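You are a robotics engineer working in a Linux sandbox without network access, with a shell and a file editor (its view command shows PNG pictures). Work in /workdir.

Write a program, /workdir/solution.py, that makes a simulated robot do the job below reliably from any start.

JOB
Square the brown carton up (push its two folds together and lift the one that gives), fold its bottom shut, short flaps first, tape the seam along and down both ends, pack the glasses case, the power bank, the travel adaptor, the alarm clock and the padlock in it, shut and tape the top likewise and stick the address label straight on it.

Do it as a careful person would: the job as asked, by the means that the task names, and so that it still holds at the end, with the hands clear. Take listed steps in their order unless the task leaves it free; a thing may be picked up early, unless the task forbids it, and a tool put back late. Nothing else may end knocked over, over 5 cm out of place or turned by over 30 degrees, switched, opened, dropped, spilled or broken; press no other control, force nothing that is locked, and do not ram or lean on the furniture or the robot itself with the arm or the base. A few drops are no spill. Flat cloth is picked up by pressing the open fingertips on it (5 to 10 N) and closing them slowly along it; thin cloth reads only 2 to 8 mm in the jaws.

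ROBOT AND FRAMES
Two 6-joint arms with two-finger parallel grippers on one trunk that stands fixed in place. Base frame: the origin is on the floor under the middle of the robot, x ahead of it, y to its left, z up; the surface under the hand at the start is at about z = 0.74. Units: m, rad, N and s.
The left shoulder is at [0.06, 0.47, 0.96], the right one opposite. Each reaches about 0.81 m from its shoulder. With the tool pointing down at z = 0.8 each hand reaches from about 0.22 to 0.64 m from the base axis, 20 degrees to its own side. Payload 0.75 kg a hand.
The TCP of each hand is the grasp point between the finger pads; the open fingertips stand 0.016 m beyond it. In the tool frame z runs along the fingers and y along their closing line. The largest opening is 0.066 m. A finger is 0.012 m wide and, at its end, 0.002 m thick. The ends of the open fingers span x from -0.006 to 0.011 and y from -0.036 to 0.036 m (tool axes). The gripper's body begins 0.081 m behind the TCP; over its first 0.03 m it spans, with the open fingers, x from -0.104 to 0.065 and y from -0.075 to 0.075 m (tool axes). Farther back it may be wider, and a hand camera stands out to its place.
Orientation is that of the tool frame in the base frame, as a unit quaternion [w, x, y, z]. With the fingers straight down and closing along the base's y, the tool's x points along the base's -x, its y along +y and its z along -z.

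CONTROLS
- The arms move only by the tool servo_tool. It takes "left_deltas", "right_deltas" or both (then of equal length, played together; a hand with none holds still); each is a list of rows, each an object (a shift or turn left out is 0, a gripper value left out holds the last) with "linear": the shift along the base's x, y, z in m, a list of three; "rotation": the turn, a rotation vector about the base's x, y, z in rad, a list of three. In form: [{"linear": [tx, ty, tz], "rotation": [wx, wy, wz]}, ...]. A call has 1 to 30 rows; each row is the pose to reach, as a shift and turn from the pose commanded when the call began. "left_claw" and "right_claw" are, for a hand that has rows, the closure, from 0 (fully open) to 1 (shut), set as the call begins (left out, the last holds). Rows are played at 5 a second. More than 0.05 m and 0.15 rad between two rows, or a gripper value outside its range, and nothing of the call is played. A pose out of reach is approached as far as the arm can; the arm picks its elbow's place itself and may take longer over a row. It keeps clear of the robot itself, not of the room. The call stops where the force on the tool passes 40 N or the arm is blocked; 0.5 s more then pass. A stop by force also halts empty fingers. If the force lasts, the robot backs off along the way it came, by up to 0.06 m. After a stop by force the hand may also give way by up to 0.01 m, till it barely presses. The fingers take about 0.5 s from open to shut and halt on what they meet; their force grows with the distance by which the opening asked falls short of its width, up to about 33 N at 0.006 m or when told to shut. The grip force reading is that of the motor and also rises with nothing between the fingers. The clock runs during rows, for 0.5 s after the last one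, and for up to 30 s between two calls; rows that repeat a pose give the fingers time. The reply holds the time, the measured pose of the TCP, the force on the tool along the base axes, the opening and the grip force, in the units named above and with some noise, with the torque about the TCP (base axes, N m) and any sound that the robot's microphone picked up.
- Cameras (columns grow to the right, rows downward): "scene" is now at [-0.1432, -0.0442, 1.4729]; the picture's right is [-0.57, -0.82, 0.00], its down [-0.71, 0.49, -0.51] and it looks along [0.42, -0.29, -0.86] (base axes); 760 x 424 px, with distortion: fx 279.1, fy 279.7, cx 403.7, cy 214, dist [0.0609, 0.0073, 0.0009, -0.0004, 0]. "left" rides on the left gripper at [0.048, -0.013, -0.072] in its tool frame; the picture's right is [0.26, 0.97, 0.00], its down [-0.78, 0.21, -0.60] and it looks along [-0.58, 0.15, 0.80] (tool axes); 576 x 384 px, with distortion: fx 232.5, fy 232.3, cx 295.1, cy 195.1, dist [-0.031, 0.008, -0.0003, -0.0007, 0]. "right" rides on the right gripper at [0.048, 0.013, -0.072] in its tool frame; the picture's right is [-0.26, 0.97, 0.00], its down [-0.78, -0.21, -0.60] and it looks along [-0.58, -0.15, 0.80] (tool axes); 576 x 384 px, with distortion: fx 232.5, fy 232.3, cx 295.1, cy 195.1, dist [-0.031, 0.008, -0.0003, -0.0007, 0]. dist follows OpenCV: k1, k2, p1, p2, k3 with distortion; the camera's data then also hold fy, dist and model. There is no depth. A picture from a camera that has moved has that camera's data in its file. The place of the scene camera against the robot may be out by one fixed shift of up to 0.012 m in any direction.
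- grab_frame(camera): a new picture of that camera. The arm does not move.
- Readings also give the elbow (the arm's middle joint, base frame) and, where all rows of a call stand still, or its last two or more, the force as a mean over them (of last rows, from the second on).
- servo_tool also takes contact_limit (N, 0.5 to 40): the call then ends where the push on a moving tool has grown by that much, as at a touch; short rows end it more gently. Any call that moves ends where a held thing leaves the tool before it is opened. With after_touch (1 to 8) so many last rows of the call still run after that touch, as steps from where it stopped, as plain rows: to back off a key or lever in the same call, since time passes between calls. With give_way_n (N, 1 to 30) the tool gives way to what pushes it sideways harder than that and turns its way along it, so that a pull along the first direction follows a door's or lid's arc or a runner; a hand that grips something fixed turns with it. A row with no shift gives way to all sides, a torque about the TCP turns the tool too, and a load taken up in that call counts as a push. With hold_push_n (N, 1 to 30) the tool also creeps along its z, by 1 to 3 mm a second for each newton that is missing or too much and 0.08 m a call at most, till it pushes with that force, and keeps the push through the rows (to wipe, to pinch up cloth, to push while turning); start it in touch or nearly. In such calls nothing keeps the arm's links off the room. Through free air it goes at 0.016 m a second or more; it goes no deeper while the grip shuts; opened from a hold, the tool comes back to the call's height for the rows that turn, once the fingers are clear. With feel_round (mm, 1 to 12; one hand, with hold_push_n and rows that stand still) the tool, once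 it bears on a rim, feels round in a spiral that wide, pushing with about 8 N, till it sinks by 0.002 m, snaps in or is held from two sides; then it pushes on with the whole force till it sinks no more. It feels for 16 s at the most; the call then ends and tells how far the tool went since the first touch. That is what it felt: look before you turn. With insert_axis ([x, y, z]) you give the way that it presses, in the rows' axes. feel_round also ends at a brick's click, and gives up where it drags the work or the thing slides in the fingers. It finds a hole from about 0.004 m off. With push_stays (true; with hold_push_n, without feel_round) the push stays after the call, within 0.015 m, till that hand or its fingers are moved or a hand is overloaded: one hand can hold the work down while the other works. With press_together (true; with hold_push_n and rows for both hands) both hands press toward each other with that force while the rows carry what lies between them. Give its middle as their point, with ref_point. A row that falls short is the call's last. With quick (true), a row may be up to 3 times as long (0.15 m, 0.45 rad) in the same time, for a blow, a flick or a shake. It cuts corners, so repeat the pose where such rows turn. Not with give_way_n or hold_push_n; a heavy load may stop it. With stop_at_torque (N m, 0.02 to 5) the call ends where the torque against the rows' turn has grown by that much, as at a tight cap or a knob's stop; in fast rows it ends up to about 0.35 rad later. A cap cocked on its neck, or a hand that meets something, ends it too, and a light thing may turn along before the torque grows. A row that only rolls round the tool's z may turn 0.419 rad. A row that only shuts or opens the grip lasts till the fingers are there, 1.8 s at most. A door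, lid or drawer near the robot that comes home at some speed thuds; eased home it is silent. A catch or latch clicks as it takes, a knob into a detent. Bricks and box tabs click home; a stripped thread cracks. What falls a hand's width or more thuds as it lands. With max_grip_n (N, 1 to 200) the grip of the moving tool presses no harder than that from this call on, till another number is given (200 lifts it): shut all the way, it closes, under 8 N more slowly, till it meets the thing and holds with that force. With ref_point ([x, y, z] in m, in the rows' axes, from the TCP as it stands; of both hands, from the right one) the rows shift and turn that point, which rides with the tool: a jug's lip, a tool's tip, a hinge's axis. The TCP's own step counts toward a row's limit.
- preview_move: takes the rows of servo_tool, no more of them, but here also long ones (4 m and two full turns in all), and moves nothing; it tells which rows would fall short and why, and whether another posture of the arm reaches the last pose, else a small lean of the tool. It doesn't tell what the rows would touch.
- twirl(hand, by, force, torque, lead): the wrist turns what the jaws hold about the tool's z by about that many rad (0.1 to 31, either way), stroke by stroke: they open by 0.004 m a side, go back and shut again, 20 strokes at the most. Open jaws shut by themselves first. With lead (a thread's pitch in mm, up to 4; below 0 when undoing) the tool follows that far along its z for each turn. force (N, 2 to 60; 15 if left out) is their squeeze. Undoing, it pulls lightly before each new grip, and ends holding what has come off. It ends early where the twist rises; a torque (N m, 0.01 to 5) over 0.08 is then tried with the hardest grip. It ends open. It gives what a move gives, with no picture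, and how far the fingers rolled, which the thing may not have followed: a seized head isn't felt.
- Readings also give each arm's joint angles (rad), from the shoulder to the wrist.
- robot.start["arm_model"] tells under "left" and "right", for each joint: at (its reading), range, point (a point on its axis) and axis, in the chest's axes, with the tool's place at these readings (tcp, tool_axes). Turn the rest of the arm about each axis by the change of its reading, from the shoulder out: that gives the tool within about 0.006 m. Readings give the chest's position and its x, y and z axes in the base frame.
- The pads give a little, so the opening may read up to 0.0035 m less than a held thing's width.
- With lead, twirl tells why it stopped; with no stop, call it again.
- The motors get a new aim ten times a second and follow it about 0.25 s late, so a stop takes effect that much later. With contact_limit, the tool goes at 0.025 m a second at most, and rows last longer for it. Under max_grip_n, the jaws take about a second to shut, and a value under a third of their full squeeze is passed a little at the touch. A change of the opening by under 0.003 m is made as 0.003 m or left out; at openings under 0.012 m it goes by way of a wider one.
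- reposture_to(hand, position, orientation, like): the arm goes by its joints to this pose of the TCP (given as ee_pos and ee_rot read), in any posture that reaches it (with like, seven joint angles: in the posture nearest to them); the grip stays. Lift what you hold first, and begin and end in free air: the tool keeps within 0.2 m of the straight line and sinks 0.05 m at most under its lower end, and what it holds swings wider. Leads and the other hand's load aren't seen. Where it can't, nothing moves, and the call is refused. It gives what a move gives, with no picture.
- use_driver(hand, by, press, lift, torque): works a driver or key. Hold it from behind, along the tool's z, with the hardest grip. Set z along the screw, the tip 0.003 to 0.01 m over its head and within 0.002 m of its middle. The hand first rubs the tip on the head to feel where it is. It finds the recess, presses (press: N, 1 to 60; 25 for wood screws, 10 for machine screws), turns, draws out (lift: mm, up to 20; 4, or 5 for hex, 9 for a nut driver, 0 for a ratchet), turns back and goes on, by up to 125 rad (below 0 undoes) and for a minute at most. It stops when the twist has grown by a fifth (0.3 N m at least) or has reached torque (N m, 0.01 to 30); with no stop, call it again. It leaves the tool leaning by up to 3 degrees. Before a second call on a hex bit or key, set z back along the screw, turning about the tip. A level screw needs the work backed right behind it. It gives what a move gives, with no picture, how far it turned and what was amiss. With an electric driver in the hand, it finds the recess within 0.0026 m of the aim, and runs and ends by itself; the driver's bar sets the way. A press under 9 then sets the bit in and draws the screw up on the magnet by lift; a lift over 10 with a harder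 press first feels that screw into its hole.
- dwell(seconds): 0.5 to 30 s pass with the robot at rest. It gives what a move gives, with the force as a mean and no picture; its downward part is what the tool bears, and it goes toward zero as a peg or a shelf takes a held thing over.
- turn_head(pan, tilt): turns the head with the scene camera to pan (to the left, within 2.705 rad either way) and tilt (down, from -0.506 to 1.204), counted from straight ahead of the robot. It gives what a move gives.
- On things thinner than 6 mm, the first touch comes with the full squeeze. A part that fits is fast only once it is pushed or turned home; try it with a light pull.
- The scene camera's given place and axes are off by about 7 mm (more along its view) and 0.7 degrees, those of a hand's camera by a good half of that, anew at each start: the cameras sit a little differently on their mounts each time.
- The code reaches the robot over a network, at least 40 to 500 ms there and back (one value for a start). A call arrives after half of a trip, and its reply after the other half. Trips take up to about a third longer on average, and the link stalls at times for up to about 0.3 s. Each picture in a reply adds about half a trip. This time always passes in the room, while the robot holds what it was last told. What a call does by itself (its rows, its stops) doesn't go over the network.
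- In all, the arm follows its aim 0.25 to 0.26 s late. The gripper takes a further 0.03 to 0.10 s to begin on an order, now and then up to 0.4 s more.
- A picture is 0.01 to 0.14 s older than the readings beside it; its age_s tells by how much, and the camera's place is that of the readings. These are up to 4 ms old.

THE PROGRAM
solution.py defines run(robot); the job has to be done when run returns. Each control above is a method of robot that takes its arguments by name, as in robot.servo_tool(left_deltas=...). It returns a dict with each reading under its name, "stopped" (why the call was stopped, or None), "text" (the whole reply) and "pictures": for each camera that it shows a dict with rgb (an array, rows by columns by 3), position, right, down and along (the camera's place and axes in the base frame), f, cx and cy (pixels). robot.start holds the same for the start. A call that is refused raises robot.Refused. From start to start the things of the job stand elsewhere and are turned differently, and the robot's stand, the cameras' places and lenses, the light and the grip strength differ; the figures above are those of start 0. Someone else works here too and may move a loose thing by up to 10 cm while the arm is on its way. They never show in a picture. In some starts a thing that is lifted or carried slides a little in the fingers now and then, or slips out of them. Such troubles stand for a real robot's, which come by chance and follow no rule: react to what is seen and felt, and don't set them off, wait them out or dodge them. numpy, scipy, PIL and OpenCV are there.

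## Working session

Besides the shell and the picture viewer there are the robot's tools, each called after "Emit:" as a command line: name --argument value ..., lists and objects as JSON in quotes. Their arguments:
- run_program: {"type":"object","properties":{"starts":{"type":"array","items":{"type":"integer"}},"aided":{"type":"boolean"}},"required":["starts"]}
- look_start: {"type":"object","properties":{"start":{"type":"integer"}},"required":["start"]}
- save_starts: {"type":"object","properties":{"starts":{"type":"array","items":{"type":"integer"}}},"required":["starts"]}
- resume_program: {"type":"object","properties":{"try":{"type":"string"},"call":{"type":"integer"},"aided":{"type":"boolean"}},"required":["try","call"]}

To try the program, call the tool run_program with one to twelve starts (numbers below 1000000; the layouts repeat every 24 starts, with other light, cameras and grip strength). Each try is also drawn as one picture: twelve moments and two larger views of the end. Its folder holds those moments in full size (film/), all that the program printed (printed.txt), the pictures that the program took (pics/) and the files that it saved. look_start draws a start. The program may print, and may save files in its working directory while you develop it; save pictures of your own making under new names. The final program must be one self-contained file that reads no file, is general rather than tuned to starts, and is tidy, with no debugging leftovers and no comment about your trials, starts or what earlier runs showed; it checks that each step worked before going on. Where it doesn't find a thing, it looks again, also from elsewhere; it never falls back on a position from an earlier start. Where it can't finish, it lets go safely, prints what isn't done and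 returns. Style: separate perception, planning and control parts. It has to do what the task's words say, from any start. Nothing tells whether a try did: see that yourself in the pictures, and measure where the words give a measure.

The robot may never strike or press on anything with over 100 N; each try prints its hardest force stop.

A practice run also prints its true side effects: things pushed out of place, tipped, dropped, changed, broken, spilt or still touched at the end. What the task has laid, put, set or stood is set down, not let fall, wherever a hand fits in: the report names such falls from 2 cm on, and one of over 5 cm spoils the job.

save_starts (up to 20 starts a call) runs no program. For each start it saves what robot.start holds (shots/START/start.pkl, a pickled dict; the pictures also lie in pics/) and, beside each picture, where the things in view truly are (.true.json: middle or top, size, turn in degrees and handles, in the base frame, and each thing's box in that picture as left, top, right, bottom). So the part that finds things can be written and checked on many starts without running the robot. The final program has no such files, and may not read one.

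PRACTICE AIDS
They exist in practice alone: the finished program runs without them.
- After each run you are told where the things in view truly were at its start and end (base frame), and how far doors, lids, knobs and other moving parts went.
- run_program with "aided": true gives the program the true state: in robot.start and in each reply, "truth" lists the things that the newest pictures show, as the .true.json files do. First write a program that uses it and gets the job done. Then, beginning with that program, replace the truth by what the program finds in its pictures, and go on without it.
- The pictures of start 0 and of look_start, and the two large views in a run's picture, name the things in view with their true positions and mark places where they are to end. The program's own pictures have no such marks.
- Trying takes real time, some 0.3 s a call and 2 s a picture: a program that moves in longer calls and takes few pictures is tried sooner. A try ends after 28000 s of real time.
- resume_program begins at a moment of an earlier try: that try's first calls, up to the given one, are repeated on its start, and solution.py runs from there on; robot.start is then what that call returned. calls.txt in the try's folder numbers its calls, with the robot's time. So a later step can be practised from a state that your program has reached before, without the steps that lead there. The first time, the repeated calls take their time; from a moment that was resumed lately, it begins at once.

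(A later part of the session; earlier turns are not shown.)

```bash
cd /workdir; cat src/66_taping.py src/68_packing.py src/70_labelling.py src/90_run.py; cat dev/core.py
```

```text
# ======================================================================== the job: taping an end

HAND_OVER = 9                                      # the place of the seam at which the left hand makes way for the gun
Line = namedtuple('Line', 'frame top')             # the seam, placed as the hand with the gun has to aim for it


class Taping(Shutting):
    """Tapes the seam while the left hand holds the flaps down."""

    def __init__(self, robot):
        super().__init__(robot)
        self.gun_home = None           # where the gun was taken from, until it is seen to lie there again

    def take_gun(self):
        rig, bench, arm = self.rig, self.bench, self.rig.right
        frame = bench.find('gun', bench.look())
        if frame is None:
            raise Trouble('the tape gun is not to be seen')
        bench.note('gun', frame)
        rig.travel('right', frame.pose(at_gun(back=0.08)), [frame.pose(at_gun())], claw=0)
        rig.move(0.08, right=frame.pose(at_gun(back=0.06)))
        seen = bench.find('gun', bench.look('right'), frame)
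        if seen is None or frame.gap(seen)[0] > 0.02 or frame.gap(seen)[1] > 10:
            raise Trouble('the tape gun is not where it was')
        grasp = seen.pose(at_gun())
        rig.move(0.05, right=[seen.pose(at_gun(back=0.03)), grasp])
        rig.grip('right', 1, 6, max_grip_n=200)
        if not 0.014 < arm.opening < 0.028:
            raise Trouble('the fingers missed the tape gun')
        hand = gun_in_hand(GUN_DROOP)
        arm.load, arm.held = (GUN_MASS, (GUN_CENTRE - GUN_GRIP) @ hand), gun_balls()
        arm.push_point = (ROLLER - GUN_GRIP) @ hand
        self.gun_home = self.gun_home or seen
        arm.taken = 'gun', self.gun_home, self.gun_home.pose(at_gun(GUN_DROOP))
        bench.note('gun', None)
        rig.move(0.08, right=shifted(grasp, 0.1 * Z))

    def return_gun(self):
        """See that the gun lies where it was taken from; after a slip, take it there."""
        for _ in range(3):
            self.relocate('gun')
            distance, angle = self.bench.places['gun'].gap(self.gun_home)
            if distance < 0.03 and angle < 18:
                self.gun_home = None
                return
            self.take_gun()
            self.set_down('right', *self.rig.right.taken)
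        raise Trouble('the tape gun does not get back to its place')

    def sight(self, top):
        """Rest the roller on the near flap and see how it stands to the seam."""
        rig, arm, beside = self.rig, self.rig.right, self.carton.moved(w=-0.04)
        rig.travel('right', beside.pose(taping(-0.1, 0.05, 15, top)), self.carton.poses(taping_way(top)), margin=0.015)
        arm.push = -3.5 * Z
        rig.move(0.03, right=beside.pose(taping(-0.1, 0.01, 15, top)))
        view, (p, R) = self.bench.look(), arm.pose
        felt = p + R @ arm.push_point
        seam = find_seam(view, self.carton, top) or self.carton
        roller = find_roller(view, felt, R @ gun_in_hand(GUN_DROOP).T)
        arm.push = ZERO
        rig.move(0.06, right=beside.pose(taping(-0.1, 0.04, 15, top)))
        if roller is None:
            raise Trouble('the roller is not to be made out')
        self.bench.note('carton', seam, standing_carton(seam, top, SHUT))
        error = felt - view.on_level(view.project(roller), top + ROLLER_RADIUS)[0]
        return Line(Frame(*(seam.origin + error)[:2], seam.yaw), top + error[2])

    def roll(self, line, steps):
        """Take the roller through steps; the left hand pushes the other way, so that the carton stays."""
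        rig = self.rig
        for u, height, tilt, along, up in steps:
            rig.right.push, rig.left.push = along * line.frame.U + up * Z, rig.left.push * Z - 0.7 * along * line.frame.U
            rig.move(0.03 if along or up else 0.05, 0.4, right=line.frame.pose(taping(u, height, tilt, line.top)), left=rig.left.aim)

    def stick(self, line, place, tries):
        """Press the tape on at a place, if need be harder and a little aside; gives the line on which it took, or None."""
        for aside, harder in ((0, 1), (0, 1.35), (0.007, 1.3), (-0.007, 1.3), (0.013, 1.3), (-0.013, 1.3))[:tries]:
            trial = Line(line.frame.moved(w=aside), line.top)
            if aside:
                self.roll(trial, [place * (1, 1, 1, -0.3, -0.3)])
            self.roll(trial, [place * (1, 1, 1, harder, harder)])
            if self.rig.heard('rip'):
                return trial
        return None

    def anchor(self, top):
        """Hold the carton with the left hand on its far left corner, out of the gun's way."""
        self.rig.move(0.06, claws={'left': 0.8}, left=self.carton.poses([anchoring(top, 0.02), anchoring(top)]))
        self.rig.press(3, left=-12 * Z)

    def lay_strip(self, line, top, numbers):
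        """Lay one strip of tape over these places of the seam, and cut it off."""
        rig, taken = self.rig, []
        rig.sounds.clear()
        for number in numbers:
            if number == HAND_OVER and len(numbers) == len(SEAM):
                if not any(taken[2:]):
                    raise Trouble('the tape does not take')
                rig.press(left=ZERO)
                rig.move(0.06, left=shifted(rig.left.aim, 0.025 * Z + 0.02 * self.carton.U))
                self.anchor(top)
            self.roll(line, TAPE_LEADS.get(number, ()) if taken else tape_lead(number))
            taken_along = number in (1, len(SEAM) - 1) and taken and taken[-1]
            taken.append(self.stick(line, TAPE_PLACES[number], 2 if taken_along else 6))
            line = taken[-1] or line
        self.roll(line, tape_cut(numbers[-1]))

    def find_bare(self, top):
        """The places of the shut carton's seam that have no tape; the right hand looks at the wall on its side."""
        rig, frame = self.rig, self.carton
        scene = self.bench.look()
        wall = frame.at(0, -HALF_U, top - 0.02)
        rig.travel('right', viewing_postures(rig.look('right'), wall, -frame.U, (0.18, 0.3), self.bench.blocks())[0])
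        hand = self.bench.look('right')
        self.withdraw('right')
        return [number for number in range(len(SEAM)) if not shows_tape(hand if number < 2 else scene, frame, top, number)]

    def tape_shut(self, top, stage):
        """Hold the flaps shut and tape them, then go over whatever the pictures show bare."""
        rig = self.rig
        for passes_left in reversed(range(4)):
            self.withdraw()
            near, _, far, _ = self.find_standing(top, FOLDED, SHUT)
            sprung = min(near, far) < 75
            bare = range(len(SEAM)) if sprung else self.find_bare(top)
            if not bare:
                return
            if not passes_left:
                raise Trouble('the seam stays partly bare')
            if sprung:
                self.hold_shut(top, stage)
            else:
                self.bring(stage, top, SHUT)
                rig.travel('left', self.carton.pose(shifted(anchoring(top, 0.04), 0.04 * Y)), [self.carton.pose(anchoring(top))])
                self.anchor(top)
            self.take_gun()
            line = self.sight(top)
            for strip in np.split(bare, 1 + np.flatnonzero(np.diff(bare) > 1)):
                self.lay_strip(line, top, strip)
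            rig.press(left=ZERO)
            rig.move(0.06, left=shifted(rig.left.aim, 0.04 * Z + 0.06 * self.carton.U))
            self.set_down('right', *rig.right.taken)


# ======================================================================== the job: turning the carton over, packing

class Packing(Taping):
    """Turns the carton onto its taped bottom and puts the items in."""

    def __init__(self, robot):
        super().__init__(robot)
        self.packed = set()            # what was carried toward the carton and has not been seen outside since

    def find_turned(self):
        """How far the carton has been turned over. Its outline is the same every way up, so the tape has to tell."""
        self.withdraw()
        self.find_standing(HIGH_TOP, SHUT)
        view = self.bench.look()
        for angle in (0, 90):
            if sum(shows_tape(view, self.carton, HIGH_TOP, number, angle) for number in range(2, 14)) > 4:
                return angle
        return 180

    def turn_over(self):
        """Squeeze the carton between the open hands and turn it onto its bottom."""
        for _ in range(5):
            angle = self.find_turned()
            if angle == 180:
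                return
            if angle == 0:
                self.bring('turn over', HIGH_TOP, SHUT)
            steps = TURNING_OVER if angle == 0 else ((90, 0.84), (90, 0.88)) + TURNING_OVER[5:]
            if not self.tumble(self.carton.moved(w=-0.05 * sin(angle)), self.plan['pack'][1], steps, turning_over,
                             lambda angle: HALF_SHUT_HULL @ turn(Y, angle), 11):
                self.shift(self.plan['turn over'][1], partial(beside_standing, HIGH_TOP))
        raise Trouble('the carton does not turn over')

    def stow(self, name):
        """Put an item into the carton, if the right hand can take it where it lies; whether it could."""
        rig, bench, way = self.rig, self.bench, self.carton.poses(stowing(name))
        rating, hold = max((rate_hold_here('right', name, hold, bench.places[name], bench.blocks(*ITEMS),
                                           bench.loose_blocks(name)), hold) for hold in holds(name, True))
        if rating <= 0:
            return False
        self.withdraw('left')
        self.take('right', name, hold)
        self.packed.add(name)
        rig.travel('right', way[0], way[1:])
        rig.move(0.1, right=way[1:3])
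        rig.move(0.04, right=way[3])
        self.release('right')
        rig.move(0.1, right=way[2::-1])
        return True

    def hand_across(self, name, by_stages=True):
        return self.carry(name, 4.0 * self.for_packing(name, SPOTS, self.carton), by_stages)

    def find_outside(self):
        """The items that lie outside the carton."""
        bench, view = self.bench, self.bench.look()
        for name in ITEMS:
            frame = bench.refind(name, view)
            if frame and self.rig.blocks['carton'].distance(frame.at(0, 0, LOW_TOP)) > 0:
                bench.note(name, frame)
                self.packed.discard(name)
            elif name not in self.packed:
                raise Trouble(f'the {name} is not to be seen')
        return [name for name in ITEMS if name not in self.packed]

    def pack_next(self):
        """Bring on the first item that waits or, if that has no way, another; whether one was waiting."""
        self.bring('pack', LOW_TOP, OPEN)
        waiting = self.find_outside()
        if waiting and not (self.stow(waiting[0]) or self.hand_across(waiting[0], False) or any(map(self.stow, waiting[1:]))
                            or any(map(self.hand_across, self.easiest_first(waiting))) or any(map(self.drag, waiting))):
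            raise Trouble('there is no way to pack the ' + ', '.join(waiting))
        return bool(waiting)

    def pack(self):
        self.repeat(self.pack_next)


# ======================================================================== the job: the label

class Labelling(Packing):
    """Peels the label off its feeder and sticks it on the shut top."""

    def find_stuck_label(self):
        """The label's frame on the carton's top, or None."""
        self.withdraw()
        self.find_standing(LOW_TOP, SHUT)
        label = find_label(self.bench.look(), LOW_TOP, self.bench.area(self.carton, 0.17))
        return label if label and self.rig.blocks['carton'].distance(label.at(0, 0, LOW_TOP)) < 0.01 else None

    def peel(self, skew):
        rig = self.rig
        self.relocate('label')
        above, before, pinch, lifted = way = self.bench.places['label'].poses(peeling(skew))
        rig.travel('left', above, way[1:], claw=0.5, margin=0.012)
        rig.move(0.04, left=[before, pinch])
        rig.grip('left', 1, 6, max_grip_n=200)
        rig.move(0.05, left=lifted)
        if self.bench.find('label', self.bench.look(), self.bench.places['label']):
            raise Trouble('the label stays on its feeder')
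        rig.left.held = label_balls(skew)

    def lay(self, skew):
        """Lay the label down, far end first. The right hand pins it while the left comes off its glue."""
        rig, frame = self.rig, self.carton
        way, pin = frame.poses(laying(skew)), LABEL_SPOT.at(0.015, 0, 0)
        rig.travel('left', way[0], way[1:] + frame.poses(leaving_label(skew)), margin=0.015)
        rig.left.empty()
        rig.move(0.03, left=way[1:])
        rig.travel('right', frame.pose(dabbing(pin, 0.04)), [frame.pose(dabbing(pin))], claw=1, margin=0.012)
        rig.move(0.04, right=frame.pose(dabbing(pin)))
        rig.press(2, right=-10 * Z)
        rig.grip('left', 0.88, 5)
        rig.move(0.02, left=frame.poses(leaving_label(skew)))
        rig.right.push = ZERO
        rig.move(0.05, right=frame.pose(dabbing(pin, 0.04)))

    def dab(self, label):
        """Press the label on, spot by spot."""
        rig, frame = self.rig, self.carton
        points = [frame.local(label.at(w, u, 0)) for u in (-0.025, 0.025) for w in np.sign(u) * np.linspace(-0.056, 0.056, 7)]
        rig.travel('right', frame.pose(dabbing(points[0], 0.04)), [frame.pose(dabbing(point)) for point in points], claw=1)
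        for point in points:
            rig.move(0.06, right=frame.poses([dabbing(point, 0.015), dabbing(point)]))
            rig.press(2, right=-8 * Z)
            rig.right.push = ZERO
            rig.move(0.06, right=frame.pose(dabbing(point, 0.015)))

    def stick_label(self):
        if self.find_stuck_label() is None:
            self.bring('label', LOW_TOP, SHUT)
            self.peel(self.plan['label'][0].skew)
            self.lay(self.plan['label'][0].skew)
        self.dab(self.find_stuck_label() or Frame(*self.carton.world(LABEL_SPOT.origin)[:2], self.carton.yaw + LABEL_SPOT.yaw))
        label = self.find_stuck_label()
        if label is None:
            raise Trouble('the label is not on the carton')
        if abs(wrap(label.yaw - self.carton.yaw, 90)) > 8:
            raise Trouble('the label sits askew')


# ======================================================================== the job as a whole

def job_steps(job):
    return (('find the things', job.look_round),
            ('calibrate', job.calibrate),
            ('make room', job.make_room),
            ('slide the flat carton into reach', job.slide_flat),
            ('square the carton up', job.square),
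            ('stand it up', job.stand_up),
            ('fold the bottom', job.fold_flaps, HIGH_TOP, 'shut bottom'),
            ('tape the bottom', job.tape_shut, HIGH_TOP, 'tape bottom'),
            ('check the tape gun', job.return_gun),
            ('turn the carton over', job.turn_over),
            ('pack the items', job.pack),
            ('fold the top', job.fold_flaps, LOW_TOP, 'shut top'),
            ('tape the top', job.tape_shut, LOW_TOP, 'tape top'),
            ('put the tape gun back', job.return_gun),
            ('stick the label on', job.stick_label))


def run(robot):
    job = Labelling(robot)
    steps = job_steps(job)
    for number, (_, *step) in enumerate(steps):
        try:
            job.attempt(*step)
        except Exception:
            job.give_up()
            print('Not done: ' + ', '.join(what for what, *_ in steps[number:]))
            return
    print('Done.')
"dev access to the src parts, with logging and resume"
import glob,os,sys,pickle,time
import numpy as np
np.set_printoptions(precision=4,suppress=True,linewidth=160)
for _f in sorted(glob.glob('/workdir/src/*.py')): exec(compile(open(_f).read(),_f,'exec'))
exec(compile(open('/workdir/dev/hooks.py').read(),'/workdir/dev/hooks.py','exec'))
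```

```bash
cd /workdir; cat src/30_camera.py src/34_finding.py
```

```text
# ======================================================================== perception: pictures

class View:
    """A picture, and the true place of the camera that took it."""

    def __init__(self, picture, arm=None):
        self.rgb = picture['rgb'].astype(np.float32)
        self.focal, self.centre = vec(picture['f'], picture['fy']), vec(picture['cx'], picture['cy'])
        self.dist = vec(*picture['dist'])
        self.told = vec(*picture['position']), np.array([picture['right'], picture['down'], picture['along']]).T
        self.position, self.axes = self.told
        self.side, self.reading = (arm.side, arm.reading) if arm else (None, None)
        self.table_colour = None       # how this camera renders the table top

    def correct(self, mount, offsets=None):
        """Place the camera, given its turn and shift on its mount and the arm's joint offsets."""
        position, axes = self.told
        if self.side is None:
            self.position, self.axes = position + mount[3:], spin(mount[:3]) @ axes
        else:
            (p0, R0), (p, R) = forward(self.side, self.reading), forward(self.side, self.reading + offsets)
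            self.position = p + R @ (R0.T @ (position - p0) + mount[3:])
            self.axes, self.hand = R @ spin(mount[:3]) @ R0.T @ axes, (p, R)
        return self

    def project(self, points):
        local = (points - self.position) @ self.axes
        x, y = np.moveaxis(np.clip(local[..., :2] / np.maximum(local[..., 2:], 1e-3), -2, 2), -1, 0)
        k1, k2, p1, p2, k3 = self.dist
        r = x * x + y * y
        gain = 1 + r * (k1 + r * (k2 + r * k3))
        return self.centre + self.focal * np.stack([x * gain + 2 * p1 * x * y + p2 * (r + 2 * x * x),
                                                    y * gain + 2 * p2 * x * y + p1 * (r + 2 * y * y)], -1)

    def rays(self, pixels):
        flat = cv2.undistortPoints(((pixels - self.centre) / self.focal).reshape(-1, 1, 2), np.eye(3), self.dist)
        return flat.reshape(-1, 2) @ self.axes[:, :2].T + self.axes[:, 2]

    def on_level(self, pixels, z):
        """Where the rays through these pixels meet the level z."""
        rays = self.rays(pixels)
        return self.position + rays * ((z - self.position[2]) / np.minimum(rays[:, 2:], -1e-6))

    def inside(self, pixels, border=2):
        return ((pixels > border) & (pixels < vec(*self.rgb.shape[1::-1]) - 1 - border)).all(-1)

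    def colours(self, pixels):
        """Colours relative to the table's, as red over green, blue over green and brightness (logarithms)."""
        r, g, b = np.moveaxis(np.log((sample(self.rgb, pixels) + 4) / (self.table_colour + 4)), -1, 0)
        return r - g, b - g, g

    def shows(self, colour, points):
        """Which of these points are in the picture and have this colour there."""
        pixels = self.project(points)
        return self.inside(pixels) & colour(*self.colours(pixels))


def sample(image, pixels):
    """An image's values at any array of pixels."""
    flat = pixels.reshape(-1, 2).astype(np.float32)
    table = np.resize(flat, (len(flat) // 1024 + 1, 1024, 2))
    values = cv2.remap(image, table, None, cv2.INTER_LINEAR).reshape(-1, *image.shape[2:])[:len(flat)]
    return values.reshape(pixels.shape[:-1] + image.shape[2:])


def level_grid(x, y, z, step):
    return np.stack(np.meshgrid(np.arange(*x, step), np.arange(*y, step), z, indexing='ij'), -1)[:, :, 0]


def table_colour(views):
    """The colour of the table top, which is the bluest large area ahead of the robot."""
    colours = []
    for view in views:
        pixels = view.project(level_grid((0.3, 0.8), (-0.8, 0.3), TABLE_Z, 0.01))
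        colours.append(sample(view.rgb, pixels[view.inside(pixels)]))
    colours = np.concatenate(colours)
    colours = colours[colours.min(1) > 75]
    blueness = np.log(colours[:, 2] / colours[:, 0])
    return np.median(colours[np.abs(blueness - np.percentile(blueness, 85)) < 0.05], 0)


def is_table(r, b, light):
    return (np.abs(r) < 0.09) & (b > -0.1) & (b < 0.15) & (light > -0.55)


def is_board(r, b, light):
    return (r > 0.22) & (b < -0.28) & (b > -1.1) & (r < 0.16 - 0.7 * b) & (light > -1.5)


def is_dark(r, b, light):
    grey = (np.abs(r - 0.17) < 0.1) & (np.abs(b + 0.1) < 0.1)
    return grey & (light < -0.35) | (np.abs(r - 0.14) < 0.2) & (np.abs(b + 0.1) < 0.2) & (light < -0.8) | (light < -1.5)


def is_white(r, b, light):
    return (np.abs(r - 0.16) < 0.09) & (np.abs(b + 0.13) < 0.11) & (light > -0.12)


def is_white_or_shaded(r, b, light):
    return is_white(r, b, light + 0.45)


def is_purple(r, b, light):
    return (r > 0.3) & (b > 0.22)


def is_navy(r, b, light):
    return (r < -0.2) & (b > 0.13)


def is_green(r, b, light):
    return (r < -0.13) & (b < -0.25)


def is_pale_green(r, b, light):
    return (r < 0.12) & (b < -0.1) & (light > -0.1)


def is_brass(r, b, light):
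    return (r > 0.15) & (r < 0.1 - 0.42 * b) & (b < -0.75)


def is_red_or_orange(r, b, light):
    return (r > 0.5) & (r > 0.25 - 0.35 * b) & (b < 0.1)


def is_tape(r, b, light):
    return (r > 0.42) & (b < -0.8)


def is_tape_or_its_rim(r, b, light):
    return (r > 0.4) & (b < -0.55) & (r - b > 1.15)


def either(*colours):
    return lambda *values: np.any([colour(*values) for colour in colours], 0)


# ======================================================================== perception: fitting shapes

def entry_depth(solid, origin, rays):
    """How far along each ray a convex solid begins; inf where the ray misses it."""
    planes = ConvexHull(solid).equations
    slope = rays @ planes[:, :3].T
    depth = -(planes[:, :3] @ origin + planes[:, 3]) / np.where(slope == 0, 1e-12, slope)
    near, far = np.where(slope < 0, depth, 0).max(1), np.where(slope >= 0, depth, np.inf).min(1)
    return np.where(near < far, near, np.inf)


def in_sight(eye, points, blocks):
    """Which points are not behind one of the blocks."""
    depths = [entry_depth(block.corners, eye, points.reshape(-1, 3) - eye).reshape(points.shape[:-1]) for block in blocks]
    return np.min([np.full(points.shape[:-1], np.inf)] + depths, 0) > 1


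class Outline:
    """Points on the visible contours of convex solids, each matched with an edge in a picture.

    The edge has the solids' colour on its inner side. One with the colour `cover` on its outer side is taken for
    something in front. Contours within the silhouette count only with `inner`.
    """

    def __init__(self, view, solids, colour, reach, cover=is_dark, inner=False):
        self.view = view
        corners = np.concatenate(solids)
        self.ends, self.share, owner = self.spread(view, solids)
        points = self.points(corners)
        pixels = view.project(points)
        along = view.project(points + 1e-4 * (corners[self.ends[:, 1]] - corners[self.ends[:, 0]])) - pixels
        self.normals = along[:, ::-1] * (1, -1) / (norm(along, axis=1, keepdims=True) + 1e-12)
        keep = view.inside(pixels, 4) & ((points - view.position) @ view.axes[:, 2] > 0.03)
        within = np.zeros(len(points), bool)
        if len(solids) > 1 and len(points):
            rays, beside = points - view.position, view.rays(pixels + 2.5 * self.normals)
            for i, solid in enumerate(solids):
                keep &= (owner == i) | (entry_depth(solid, view.position, rays) > 1 - 0.002 / norm(rays, axis=1))
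                within |= (owner != i) & np.isfinite(entry_depth(solid, view.position, beside))
        keep &= inner | ~within
        self.expected = keep.sum()
        offsets = self.search(pixels[keep], self.normals[keep], within[keep], colour, cover, reach)
        keep[keep] = np.isfinite(offsets)
        self.ends, self.share, self.normals = self.ends[keep], self.share[keep], self.normals[keep]
        self.found = pixels[keep] + offsets[np.isfinite(offsets), None] * self.normals

    @staticmethod
    def spread(view, solids):
        """For points spread round each solid's contour: the corners they lie between, where, and the solid."""
        ends, share, owner, first = [], [], [], 0
        for number, solid in enumerate(solids):
            directions = np.r_[[ZERO], solid - view.position]
            hull = ConvexHull(directions)
            touching = (hull.simplices == 0).any(1)
            pairs = np.sort(hull.simplices[touching])[:, 1:] - 1
            directions = directions[1:] / norm(directions[1:], axis=1, keepdims=True)
            backward = (np.cross(*directions[pairs.T]) * hull.equations[touching, :3]).sum(1) > 0
            pairs[backward] = pairs[backward, ::-1]
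            lengths = np.r_[0, np.cumsum(norm(directions[pairs[:, 0]] - directions[pairs[:, 1]], axis=1))]
            marks = np.linspace(0, lengths[-1], int(np.clip(lengths[-1] * view.focal[0] / 4, 0, 150)), endpoint=False)
            place = np.interp(marks + lengths[-1] / 400, lengths, np.arange(len(lengths)))
            ends.append(first + pairs[place.astype(int)])
            share.append(place % 1)
            owner.append(np.full(len(place), number))
            first += len(solid)
        return np.concatenate(ends), np.concatenate(share), np.concatenate(owner)

    def search(self, pixels, normals, within, colour, cover, reach):
        """The offset along each normal of the likeliest edge; nan where there is none."""
        steps = np.arange(-reach - 3, reach + 3.1, 0.5)
        lines = pixels[:, None] + steps[:, None] * normals[:, None]
        tangents = normals[:, None, ::-1] * (1, -1)
        rgb = sum(sample(self.view.rgb, lines + k * tangents) for k in (-1, 0, 1)) / (3 * self.view.table_colour)
        change = rgb[:, 8:-4] - rgb[:, 4:-8]
        level = change.mean(-1, keepdims=True)
        strength = np.hypot(norm(change - level, axis=-1), level[..., 0] * np.where(within, 1, 0.3)[:, None])
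        values = self.view.colours(lines)
        own, covered = colour(*values), cover(*values) | ~self.view.inside(lines, 0)
        fits = own[:, 1:-11] & ~covered[:, 12:] & ~covered[:, 11:-1] & (within[:, None] | ~own[:, 11:-1])
        before, here, after = strength[:, :-2], strength[:, 1:-1], strength[:, 2:]
        peaks = fits[:, 1:-1] & (here > before) & (here >= after) & (here > 0.03)
        score = peaks * np.minimum(here, 0.25) / (1 + (steps[7:-7] / reach) ** 2 * 2)
        best = np.arange(len(score)), score.argmax(1)
        bend = np.minimum(before[best] - 2 * here[best] + after[best], -1e-9)
        return np.where(score[best] > 0, steps[7:-7][best[1]] + 0.25 * (before[best] - after[best]) / bend, np.nan)

    def points(self, corners):
        a, b = corners[self.ends[:, 0]], corners[self.ends[:, 1]]
        return a + self.share[:, None] * (b - a)

    def errors(self, corners):
        """How many pixels the solids with these corners lie from the matched edges."""
        return ((self.view.project(self.points(corners)) - self.found) * self.normals).sum(1)


def improve(errors, values, prior, spread, tolerance, rounds=4):
    """Robust Gauss-Newton steps on errors(values), with values drawn toward a prior of this spread."""
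    for _ in range(rounds):
        now = errors(values)
        slopes = np.array([errors(values + 0.01 * step) - now for step in np.diag(spread)]).T / 0.01
        weights = 1 / (1 + (now / tolerance) ** 2) ** 2 / (1.5 * tolerance) ** 2
        matrix = slopes.T @ (weights[:, None] * slopes) + np.eye(len(values))
        values = values - spread * np.linalg.solve(matrix, slopes.T @ (weights * now) + (values - prior) / spread)
    return values


def fit(views, shape, guess, spread, colour, reaches=(8, 5, 3, 2), **options):
    """Fit the solids shape(values) to the views; gives the values and the share of the contour that agrees."""
    values, spread = vec(*guess), vec(*spread)
    for reach in reaches:
        outlines = [Outline(view, shape(values), colour, reach, **options) for view in views]

        def errors(trial):
            corners = np.concatenate(shape(trial))
            return np.concatenate([outline.errors(corners) for outline in outlines])

        values = improve(errors, values, vec(*guess), spread, reach / 2, 3)
    return values, (np.abs(errors(values)) < 1.2).sum() / max(sum(outline.expected for outline in outlines), 1)


def coverage(view, solids):
    """How many more pixels show board than background within the solids' silhouette."""
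    silhouette = np.zeros(view.rgb.shape[:2], np.uint8)
    for solid in solids:
        cv2.fillConvexPoly(silhouette, cv2.convexHull((16 * view.project(solid)).astype(np.int32)), 1, shift=4)
    values = view.colours(np.argwhere(silhouette)[:, ::-1])
    return (is_board(*values) & ~is_tape(*values)).sum() - either(is_table, is_white)(*values).sum()




def slid_onto_board(view, shape, guess):
    """A guess (x, y, yaw, ...) for the solids shape(values), slid and turned for as long as they cover more board."""
    values = vec(*guess)
    steps = np.eye(3, len(guess)) * [[0.015], [0.015], [6]]
    for _ in range(20):
        values = max(values + np.r_[0 * steps[:1], steps, -steps], key=lambda trial: coverage(view, shape(trial)))
    return values
# ======================================================================== perception: finding things

# for each item: its colour, one that it shows at least in part, and one that it never shows
ITEM_LOOKS = {'glasses case': (is_purple, is_purple, is_green), 'power bank': (is_navy, is_navy, is_green),
              'travel adaptor': (is_white_or_shaded, is_white, is_green),
              'alarm clock': (either(is_green, is_white, is_pale_green), is_green, is_purple),
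              'padlock': (either(is_brass, is_board), is_brass, is_red_or_orange)}


def patches(view, colour, z, area, step=0.003, closing=0.0, opening=0.006):
    """The patches of a colour on the level z, without gaps and strips up to a width; largest first, as points."""
    grid = level_grid(area[:2], area[2:], z, step)
    mask = view.shows(colour, grid).astype(np.uint8)
    for kind, width in ((cv2.MORPH_CLOSE, closing), (cv2.MORPH_OPEN, opening)):
        mask = cv2.morphologyEx(mask, kind, cv2.getStructuringElement(cv2.MORPH_ELLIPSE, (int(width / step) | 1,) * 2),
                                borderType=cv2.BORDER_CONSTANT, borderValue=0)
    _, labels, stats, _ = cv2.connectedComponentsWithStats(mask, connectivity=4)
    return [grid[labels == 1 + i] for i in np.argsort(-stats[1:, cv2.CC_STAT_AREA])[:30]]


def rectangle(points):
    """The least rectangle round some points: a frame with W along its longer side, its length and its width."""
    centre, (a, b), angle = cv2.minAreaRect(points[:, :2].astype(np.float32))
    return Frame(*centre, angle + 90 * (b > a)), max(a, b), min(a, b)


def find_table(view):
    """The table's edges: least and most x, least and most y, and its turn."""
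    parts = patches(view, is_table, TABLE_Z, (0.1, 1.4, -1.4, 0.8), 0.005)
    points = np.concatenate([part for part in parts if len(part) > 0.15 * len(parts[0])])
    low, high = np.percentile(points, (0.3, 99.7), axis=0)
    return vec(low[0], high[0], low[1], high[1], 0)


def find_flat_carton(view, table):
    """The frame of the flat carton, or None."""
    area = table[0] + 0.012, 0.8, table[2] + 0.02, table[3] - 0.02
    for points in patches(view, is_board, TABLE_Z + 0.01, area, 0.004, 0.02, 0.16)[:2]:
        middle = rectangle(points)[0]
        guess = Frame(middle.x, middle.y, wrap(middle.yaw - 90, 180)).moved(u=INNER_W / 2)
        frame, share = place([view], lying_carton(BASE, 2), guess, is_board, (0.03, 0.03, 8), reaches=(12, 8, 4, 2))
        if share > 0.4:
            return frame
    return None


def place(views, solids, guess, colour, spread=(0.02, 0.02, 20), **options):
    """Fit solids that stand in a frame; gives the frame and the share of their contour that agrees."""
    values, share = fit(views, lambda v: [Frame(*v).world(solid) for solid in solids], (guess.x, guess.y, guess.yaw),
                        spread, colour, **options)
    return Frame(*values), share


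def pixels_for(view, length, point):
    return length * view.focal[0] / norm(point - view.position)


def footprints(view, colour, area, height, step):
    """A grid on the table, with 1 where a thing of this colour and height may stand, -1 where not, 0 if unseen."""
    grid = level_grid(area[:2], area[2:], TABLE_Z, step)
    pixels = view.project(grid + np.multiply.outer((0.15, 0.5, 0.85), height * Z)[:, None, None])
    values, inside = view.colours(pixels), view.inside(pixels)
    own = colour(*values) & inside
    return grid, np.where((inside & ~own & ~is_dark(*values)).any(0), -1, own.any(0)).astype(np.float32)


def find_item(view, name, area, cover=(), step=0.003):
    """The frame of an item within this area of the table, but not behind the blocks `cover`; or None."""
    item, (colour, telltale, rival) = ITEMS[name], ITEM_LOOKS[name]
    grid, own = footprints(view, colour, area, item.height, step)
    telling, rivalling = (view.shows(c, grid + 0.6 * item.height * Z).astype(np.float32) for c in (telltale, rival))
    telling[own == 0] = 0.5
    allowed = in_sight(view.position, grid + item.height * Z, cover)
    extent = step * (int(item.length / 2 / step) + 8.5)
    window = level_grid((step / 2 - extent, extent), (step / 2 - extent, extent), 0, step)
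    best = 0.35, None
    for yaw in range(0, 180 if item.length > 1.5 * item.width else 90, 10):
        beyond = (np.abs(Frame(0, 0, yaw).local(window)[..., :2]) - (item.length / 2, item.width / 2)).max(-1)
        inner, ring = (part / part.sum() for part in (beyond < 0, (beyond > 0.003) & (beyond < 0.012)))
        score = allowed * (cv2.filter2D(own, -1, inner - ring) / 2 + np.minimum(cv2.filter2D(own, -1, inner) - 0.3, 0)
                           + np.minimum(3 * cv2.filter2D(telling - 3 * rivalling, -1, inner) - 0.5, 0))
        if score.max() > best[0]:
            best = score.max(), Frame(*grid.reshape(-1, 3)[score.argmax(), :2], yaw)
    if best[1] is None:
        return None
    guess = toward_shackle(view, best[1]) if name == 'padlock' else best[1]
    reach = max(pixels_for(view, 0.015, guess.at(0, 0, TABLE_Z)), 4)
    return place([view], [item_solid(name)], guess, colour, (0.012, 0.012, 8), reaches=np.geomspace(reach, 2, 5))[0]


def toward_shackle(view, body):
    """The padlock's frame, turned so that W points to the steel beside its body."""
    shackle = level_grid((0.027, 0.043), (-0.012, 0.013), TABLE_Z + 0.01, 0.003).reshape(-1, 3)
    frames = [body.moved(yaw=yaw) for yaw in range(0, 360, 5)]
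    r, b, light = view.colours(view.project(np.array([frame.world(shackle) for frame in frames])))
    steel = np.where((r > 0.3) | (r < 0) | (np.abs(b + 0.15) > 0.25) | (light < -1.1), 0, r - b).mean(1)
    return frames[np.argmax(sum(np.roll(steel, shift) for shift in range(-2, 3)))]


def find_gun(view, area):
    """The frame of the tape gun that lies on its side, or None."""
    found, colour = [(None, 0.33)], either(is_red_or_orange, is_tape)
    for points in patches(view, is_red_or_orange, GUN_Z + 0.01, area, closing=0.03)[:2]:
        centre = points.mean(0)
        axis = np.linalg.svd(points - centre, full_matrices=False)[2][0]
        for way in (axis, -axis):
            guess = Frame(*centre[:2], heading(way) - 10).moved(w=-0.005)
            reach = max(pixels_for(view, 0.015, centre), 8)
            found.append(place([view], [solid + GUN_Z * Z for solid in gun_solids()], guess, colour,
                               reaches=(reach, reach / 2, 3, 2)))
    return max(found, key=lambda result: result[1])[0]


def find_roller(view, roller, axes):
    """Where the roller of the held gun is, given about where it should be and the gun's axes; or None."""
    def shape(values):
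        return [roller + values[:3] + (solid - ROLLER) @ (axes @ spin(values[3:])).T for solid in tape_solids()]

    values, share = fit([view], shape, np.zeros(6), (0.008,) * 3 + (0.02, 0.05, 0.02), is_tape_or_its_rim, (8, 6, 4, 3, 2))
    return roller + values[:3] if share > 0.25 else None


def find_seam(view, frame, top):
    """The frame of the shut carton, set onto the dark line between its long flaps and its right edge; or None."""
    frames = [frame.moved(w, 0, yaw) for w in np.arange(-0.02, 0.02, 0.001) for yaw in np.arange(-4, 4.1, 0.4)]
    strip = level_grid((-0.006, 0.007), (-0.115, 0.04), top, 0.006)
    light = view.colours(view.project(np.array([f.world(strip) for f in frames])))[2]
    darkness = np.clip(np.minimum(light[:, 0], light[:, 2]) - light[:, 1], -0.05, 0.3).mean(1)
    if darkness.max() < 0.04:
        return None
    seam = frames[darkness.argmax()]
    face = brick((-HALF_W, HALF_W), (-HALF_U, HALF_U), (top - BOARD, top))
    return seam.moved(u=fit([view], lambda v: [seam.moved(u=v[0]).world(face)], [0], [0.01], is_board, (6, 3, 2))[0][0])


def shows_tape(view, frame, top, number, turned=0):
    """Whether a place of the seam is yellower than the board beside it; the tall carton may be turned over by an angle."""
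    u, depth = SEAM[number]
    w, middle = np.arange(-0.08, 0.081, 0.004), (TABLE_Z + top) / 2 * Z
    points = middle + (np.outer(w, X) + (0, u, top - depth) - middle) @ turn(Y, turned)
    r, b, light = view.colours(view.project(frame.world(points)))
    seen = either(is_board, is_tape)(r, b, light)
    strip, beside = (r - b)[seen & (np.abs(w) < 0.015)], (r - b)[seen & (np.abs(w) > 0.035)]
    return len(strip) > 1 and len(beside) > 1 and np.median(strip) - np.median(beside) > 0.22


def find_label(view, z, area):
    """The frame of the label on the level z, with W along it and away from the robot; or None."""
    found, paper = [(None, 0.4)], either(is_white, is_green)
    for points in patches(view, paper, z, area, closing=0.012)[:4]:
        guess, length, width = rectangle(points)
        if 0.7 < length / LABEL_LENGTH < 1.3 and 0.7 < width / LABEL_WIDTH < 1.3:
            found.append(place([view], [label_solid(z)], Frame(guess.x, guess.y, wrap(guess.yaw, 180)), paper,
                               cover=is_purple))
    return max(found, key=lambda result: result[1])[0]


def find_card(view, table, label):
    """A block round the card that stands at the back of the table, or None."""
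    feeder = label.world(brick((-0.08, 0.09), (-0.07, 0.07), (TABLE_Z, LABEL_Z + 0.01)))
    for points in patches(view, is_white, TABLE_Z, (0.6, 1.0, table[2] + 0.1, table[3] - 0.1), closing=0.02)[:1]:
        points = points[np.isinf(entry_depth(feeder, view.position, points - view.position))]
        if len(points) > 1000:
            corners = points[ConvexHull(points[:, :2]).vertices]
            edges = np.roll(corners, -1, 0) - corners
            foot = np.argmax(-edges[:, 1] - np.abs(edges[:, 0]))
            frame = Frame(*corners[foot, :2], heading(edges[foot]) + 90)
            w, u, _ = frame.local(points).T
            return Block(frame, (-0.005, 0.15), (u[w < 0.04].min() - 0.01, u[w < 0.04].max() + 0.01), (0, 1.02))
    return None
```

```bash
cd /workdir; cat dev/hooks.py; cat dev/ev; cat dev/mv.py; cat tmp/g1.py tmp/h1.py; cat tmp/i2.py
```

```text
import os,sys,glob,pickle,time
class Dev: n=0; truth={}; clock=0; quiet=False; job=None
_call=Rig.call
def _logged(s,control,**a):
    Dev.n+=1; r=_call(s,control,**a); Dev.clock=r.get('clock',Dev.clock)
    for t in r.get('truth',[]): Dev.truth[t['name']]=dict(t,n=Dev.n)
    if control in('servo_tool','reposture_to'):
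        for k in SIDES:
            if k+'_deltas' in a or a.get('hand')==k:
                h=s.arms[k]; p,R=h.pose; dp,dR=h.aim
                print(f"[{Dev.n} t={Dev.clock:.0f}] {k[0]} p={p.round(3)} e={((p-dp)*1000).round().astype(int)} re={deg(rotvec_of(R@dR.T)).round().astype(int)} f={np.round(r[k+'_wrist_force']).astype(int)} op={h.opening}")
    for l in r['text'].split('\n'):
        if l.startswith(('heard','stopped')) or 'leant' in l or 'out of reach' in l: print('   >>',Dev.n,l[:150])
    if control=='grab_frame':
        c=a['camera']; os.makedirs('my',exist_ok=True); p=r['pictures'][c]; name=f'my/{Dev.n:03d}_{c}'; cv2.imwrite(name+'.png',p['rgb'][:,:,::-1])
        pickle.dump({'pic':{k:v for k,v in p.items() if k!='rgb'},'truth':r.get('truth'),'arms':{k:dict(s.arms[k].__dict__) for k in SIDES},'scene_error':s.scene_error},open(name+'.pkl','wb'))
    return r
Rig.call=_logged
def save(rig):
    os.makedirs('st',exist_ok=True); rb=rig.robot; rig.robot=None
    pickle.dump((Dev.job or rig,Dev.n,Dev.truth),open(f'st/{Dev.n}.pk','wb')); rig.robot=rb
def _saving(f):
    def g(s,*a,**k):
        try: return f(s,*a,**k)
        finally: save(s)
    return g
for _n in('play','reposture','wait'): setattr(Rig,_n,_saving(getattr(Rig,_n)))
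def flaps(*only):
    out=[]; o2=[]
    for n,t in Dev.truth.items():
        if t['n']!=Dev.n: continue
        if 'now' in t:
            if abs(t['now'])>0.5: out.append(f"{n.replace('brown carton ','').replace(' flap','').replace(' wall','').replace(' bottom','B').replace(' top','T')}={t['now']:g}")
        elif n=='brown carton' or any(o in n for o in only) or ('tape' in n and 'gun' not in n): o2.append(f"{n.split()[-1]} {t.get('centre',t.get('top'))} yaw {t.get('yaw')} tilt {t.get('tilt')}")
    print('    T',' '.join(sorted(out)),'|','; '.join(o2))
def see(rig,c='scene',*only):
    rig.call('grab_frame',camera=c); flaps(*only); save(rig)
def begin(robot,state=None):
    sys.stdout=open('log.txt','w',buffering=1); rig=Rig(robot)
    if state:
        f=glob.glob(f"/workdir/runs/{state[0]:03d}_*{state[2] if len(state)>2 else str()}/st/{state[1]}.pk*")[0]; d=pickle.load(open(f,'rb'))
        if f.endswith('pk'):
            o,Dev.n,Dev.truth=d; getattr(o,'rig',o).robot=robot; return o
        Dev.n,Dev.truth=d['n'],d['truth']
        for k,h in rig.arms.items(): e=d[k]; h.offsets=e['off']; h.commanded=e['cp'],e['cR']; h.posture=e['dq']; h.direction=e['dir']; h.reading=e['q']; h.read_position=e['rp']; h.opening=e['open']
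        rig.right.mount=np.r_[rad([-0.41,-0.37,0.13]),0.0047,0.0001,-0.0033]; rig.left.mount=np.r_[rad([-0.14,-0.25,0.33]),0,-0.0003,0.0044]
    return rig
def errs(j):
    o=[]
    for k,f in j.bench.places.items():
        t=Dev.truth.get({'label':'address label','carton':'brown carton left wall','gun':'tape gun'}.get(k,k))
        if t and f and k!='carton':
            c=f.moved(w=0.0135*(k=='padlock')); o.append(f"{k.split()[-1][:4]} {((c.origin-t['centre'])[:2]*1000).round().astype(int)} {wrap(f.yaw-t['yaw'],90):.0f}")
    print('ERR',Dev.n,'; '.join(o))
_solve=Calibration.solve
def _s(s):
    r=_solve(s); print('CAL share',round(r,2)); return r
Calibration.solve=_s
_plan_move=plan_move
def plan_move(name,*a):
    c=_plan_move(name,*a); print('MOVE',name,c and (c.side,c.hold,c.spot)); return c
def ctruth():
    T=Dev.truth; o={}
    for k,t in T.items():
        if 'now' in t and t['n']>=Dev.n-1: o[k.replace('brown carton ','').replace(' flap','').replace(' wall','').replace(' bottom','B').replace(' top','T')]=t['now']
    t=T.get('brown carton'); s=f"{t['centre']} yaw {t['yaw']+90:.1f} tilt {t.get('tilt')}" if t and t['n']>=Dev.n-1 else ''
    return s+' '+' '.join(f'{k}={v:g}' for k,v in o.items() if abs(v)>0.5)
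_fc=Bench.fit_carton
def _fit(s,*a,**k):
    r=_fc(s,*a,**k); print('FIT',Dev.n,s.places['carton'],np.round(r,1),'| T',ctruth()); return r
Bench.fit_carton=_fit
def steps(robot,cls,todo,state=None):
    import traceback
    j=begin(robot,state)
    if state: j.__class__=cls
    else: j=cls(robot)
    Dev.job=j
    try:
        for s in todo:
            print('STEP',getattr(s,'__name__',s),Dev.n); save(j.rig)
            if isinstance(s,str): j.attempt(getattr(j,s))
            else: s(j)
        print('DONE',Dev.n); save(j.rig)
    except Exception: print('FAILED',Dev.n,''.join(traceback.format_exc().splitlines(True)[-12:]))
Dev.watch=None
def _watching(f):
    def g(s,*a,**k):
        r=f(s,*a,**k)
        if Dev.watch:
            for c in Dev.watch: s.call('grab_frame',camera=c)
            print('  T',ctruth())
        return r
    return g
Rig.move=_watching(Rig.move); Rig.wait=_watching(Rig.wait)
def watch(*c):
    def f(j): Dev.watch=c
    return f
def fin(j): Dev.watch=None; j.withdraw(); j.rig.call('grab_frame',camera='scene'); print('  T',ctruth())

def gtruth(j):
    T=Dev.truth; t=T.get('red tape gun'); b=T.get('brown carton inside') 
    if not t or t['n']!=Dev.n or not j.rig.right.taken: return ''
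    p,R=j.rig.right.pose; G=R@gun_in_hand(GUN_DROOP).T
    c=vec(*t['centre']); a=unit(c-vec(*t['handles'][0])); Gt=spin(np.cross(unit(G@vec(0.0939,0.0179,0)),a))@G; rt=c+Gt@ROLLER
    F=Frame(*b['top'][:2],wrap(b['yaw']+90,180)) if b and b['n']==Dev.n else j.carton
    return f"roller {(F.local(rt)*1000).round()} box {F} z {b['top'][2] if b else 0} {'' if b and b['n']==Dev.n else 'old'}"
_w2=Rig.move
def _mv(s,*a,**k):
    r=_w2(s,*a,**k)
    if Dev.watch and Dev.job.rig.right.taken and Dev.job.rig.right.taken[0]=='gun': print('  G',gtruth(Dev.job))
    return r
Rig.move=_mv

def whole(robot,state=None,first=0,last=99,extra={}):
    "the whole job, or steps first..last after a resume"
    import traceback
    j=begin(robot,state)
    if state: j.__class__=Labelling
    else: j=Labelling(robot)
    Dev.job=j; t0=time.process_time()
    try:
        for k,(what,*step) in list(enumerate(job_steps(j)))[first:last+1]:
            print('STEP',k,what,Dev.n,'t=%.0f cpu=%.0f'%(Dev.clock,time.process_time()-t0)); save(j.rig); Dev.watch=extra.get(k)
            j.attempt(*step)
        print('DONE',Dev.n,'t=%.0f cpu=%.0f'%(Dev.clock,time.process_time()-t0)); save(j.rig)
    except Exception: print('FAILED',Dev.n,''.join(traceback.format_exc().splitlines(True)[-12:]))

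_lg=Preparation.let_go
def _let(s):
    import traceback
    e=sys.exc_info()
    if e[0]: print('WHERE',Dev.n,e[0].__name__,' '.join(f'{f.name}:{f.lineno}' for f in traceback.extract_tb(e[2]) if '/src/' in f.filename))
    return _lg(s)
Preparation.let_go=_let
_si=Taping.sight
def _sight(s,top):
    r=_si(s,top); print('SIGHT',s.carton,((r.frame.origin-s.carton.origin)@s.carton.R*1000).round()[:2],round((r.top-top)*1000)); return r
Taping.sight=_sight
_st=Taping.stick
def _stick(s,line,place,tries):
    n=Dev.n; r=_st(s,line,place,tries)
    if Dev.n-n>1 or r is None: print('STUCK',round(place[0],3),round(place[1],3),f'x{Dev.n-n}','' if r else 'NO')
    return r
Taping.stick=_stick
_fb=Taping.find_bare
def _bare(s,top):
    r=_fb(s,top); print('BARE',r); return r
Taping.find_bare=_bare
#!/bin/bash
# dev/ev RUN : the events of whole runs
for d in /workdir/runs/$1*; do echo "== $(basename $d)"; grep -E '^[a-z_]+: |^FAILED|^DONE|^WHERE|^BARE|thud|crack|^STUCK|^STEP' $d/log.txt | sed -E 's/^STEP ([0-9]+) [a-z ]+ ([0-9]+) t=.*/<\1:\2>/; s/^ +>> //; s/^STUCK/ST/; s/  +/ /g; s/stopped in row [0-9]+ //; s/; the commanded.*//; s/\(the readings.*//; s/^BARE \[\]/B0/; s/^WHERE ([0-9]+) (Trouble|Stopped)/@\1/; s/(attempt|repeat|<genexpr>|move|play):[0-9]+ ?//g; s/^FAILED ([0-9]+).*/FAILED \1/; s/the force on the tool passed its limit at/F/' | cut -c1-${2:-130} | awk '{k=$0; if(k ~ /^@/) sub(/^@[0-9]+/,"",k); if(k ~ /^(ST|B)/ || seen[k]++<2) print}' | tr '\n' ' '; echo; done
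"dev/mv.py RUN cols x0,y0,x1,y1 start:pic ... : pictures of several starts"
import cv2,numpy as np,sys,glob
run,cols,crop=sys.argv[1],int(sys.argv[2]),list(map(int,sys.argv[3].split(','))); ims=[]
for a in sys.argv[4:]:
    s,n=a.split(':'); f=(glob.glob(f'/workdir/runs/{run}_start{s}/my/{n}*.png') if n.isdigit() else [n])[0]; i=cv2.imread(f)
    if 'scene' in f: i=i[crop[1]:crop[3],crop[0]:crop[2]]
    i=cv2.resize(i,(510,340),interpolation=cv2.INTER_CUBIC); cv2.putText(i,a,(5,18),0,0.6,(0,0,255),2); ims.append(i)
ims+=[ims[0]*0]*(-len(ims)%cols)
cv2.imwrite('/workdir/tmp/v.png',np.vstack([np.hstack(ims[k:k+cols]) for k in range(0,len(ims),cols)]))
import sys; sys.path.insert(0,'/workdir/dev')
from core import *
def load(run,n):
    f=glob.glob(f'/workdir/runs/{run}*/my/{n}*.pkl')[0]; d=pickle.load(open(f,'rb')); arms={}
    for k,e in d['arms'].items(): a=Arm(k); a.__dict__.update(e); arms[k]=a
    pic=dict(d['pic'],rgb=cv2.imread(f[:-3]+'png')[:,:,::-1]); c=f[:-4].split('_')[-1]
    v=View(pic).correct(d['scene_error']) if c=='scene' else View(pic,arms[c]).correct(arms[c].mount,arms[c].offsets)
    return v,arms,{t['name']:t for t in d['truth'] or []}
def gun_frame(pose,lean=GUN_DROOP):
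    G=pose[1]@gun_in_hand(lean).T; return pose[0]-G@GUN_GRIP,G
if __name__=='__main__':
    v,arms,T=load(sys.argv[1],sys.argv[2]); t=T['red tape gun']; o,G=gun_frame(arms['right'].pose)
    print('centre err in gun frame',(vec(*t['centre'])-o)@G,'handle',(vec(*t['handles'][0])-o)@G,'should be',[-0.0939,-0.0179,0],t['foot_top_z'],'roller model',o+G@ROLLER)
import sys; sys.path.insert(0,'/workdir/dev')
from core import *
def state(run,n=None):
    fs=glob.glob(f'/workdir/runs/{run}*/st/*.pk'); f=max((x for x in fs if n is None or int(x.split('/')[-1][:-3])<=n),key=lambda x:int(x.split('/')[-1][:-3]))
    return pickle.load(open(f,'rb'))[0]
def who(j,side,q,skip=()):
    c,r=arm_balls(side,q,j.rig.arms[side].balls)
    return sorted((round(float((b.distance(c)-r).min()),3),k,int((b.distance(c)-r).argmin())) for k,b in j.rig.blocks.items() if k not in skip)[:3]
import sys; sys.path.insert(0,'/workdir/tmp')
from i1 import *
E={k:[] for k in ITEMS}
for tag,v,arms,T,j in cases(sys.argv[1:],'lr'):
    for name in ITEMS:
        t=T.get(name); p=j.bench.places.get(name)
        if not t or not p or t['centre'][2]>0.762 or norm(arms[v.side].pose[0]-t['centre'])>0.1 or min((norm(arms[v.side].pose[0]-T[k]['centre']),k) for k in ITEMS if k in T)[1]!=name: continue
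        e=err(name,j.bench.find(name,v,p),t)
        if e is None or norm(e[0])>6 or abs(e[1])>6: print(tag,v.side[0],name.split()[-1][:4],e and (e[0].tolist(),e[1]),'prior',err(name,p,t)[0],end=' | ',flush=True)
        else: E[name].append((norm(e[0]),abs(e[1])))
print()
for k,e in E.items(): print(k,len(e),np.percentile(e,(0,50,95),axis=0).T.round(2).tolist())
```

```bash
cd /workdir; for s in 3 4 5 6 8; do echo == $s; grep -nE "^[a-z_]+: (the|there)" runs/115_start$s/log.txt | head -8 | cut -c1-100; grep -E "^WHERE" runs/115_start$s/log.txt | head -8 | awk '{printf "%s ", $2}'; echo; done; grep GUN runs/117_start1/log.txt | cut -c1-160 | head -20
```

```text
== 3
90:clear_next: the fingers missed the alarm clock
590:pack_next: the power bank is not under the hand
609:pack_next: the power bank is not under the hand
628:pack_next: the power bank is not under the hand
647:pack_next: the power bank is not under the hand
660:pack: the power bank is not under the hand
678:pack_next: the power bank is not under the hand
697:pack_next: the power bank is not under the hand
115 451 487 505 523 541 551 568 
== 4
52:clear_next: the power bank is not under the hand
69:clear_next: the power bank is not under the hand
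72 87 
== 5
560:pack_next: the travel adaptor is not under the hand
577:pack_next: the travel adaptor is not under the hand
594:pack_next: the travel adaptor is not under the hand
611:pack_next: the travel adaptor is not under the hand
623:pack: the travel adaptor is not under the hand
640:pack_next: the travel adaptor is not under the hand
657:pack_next: the travel adaptor is not under the hand
674:pack_next: the travel adaptor is not under the hand
462 478 494 510 519 535 551 567 
== 6
503:pack_next: the fingers missed the power bank
902:stick_label: the label stays on its feeder
923:stick_label: the left arm does not reach
943:stick_label: the label is not to be seen
963:stick_label: the label is not to be seen
422 445 748 768 787 806 
== 8
37:clear_next: the travel adaptor is not where it was
94:clear_next: the padlock is not where it was
116:clear_next: the fingers missed the padlock
137:clear_next: the fingers missed the power bank
155:clear_next: the power bank is not under the hand
167:make_room: the power bank is not under the hand
864:make_room: the items do not get to their places
1474:make_room: the items do not get to their places
53 114 136 156 173 182 203 238 
GUN 335 scene centre [11. -0. -4.] handle [-83. -16.  -3.] 0.0218
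GUN 336 right centre [11. -0. -4.] handle [-83. -16.  -3.] 0.0218
GUN 338 scene centre [12. -4. -5.] handle [-82. -19.  -4.] 0.0218
GUN 339 right centre [12. -4. -5.] handle [-82. -19.  -4.] 0.0218
GUN 341 scene centre [14. -6. -3.] handle [-80. -21.  -3.] 0.0218
GUN 342 right centre [14. -6. -3.] handle [-79. -21.  -2.] 0.0218
GUN 344 scene centre [17. -6. -2.] handle [-77. -22.  -1.] 0.0218
GUN 345 right centre [17. -5. -3.] handle [-77. -21.  -2.] 0.0218
GUN 347 scene centre [20. -3. -1.] handle [-73. -20.  -0.] 0.0218
GUN 348 right centre [20. -3. -1.] handle [-73. -20.  -0.] 0.0218
GUN 350 scene centre [22.  1. -1.] handle [-72. -16.  -0.] 0.0218
GUN 351 right centre [22.  1. -1.] handle [-71. -16.  -0.] 0.0218
```

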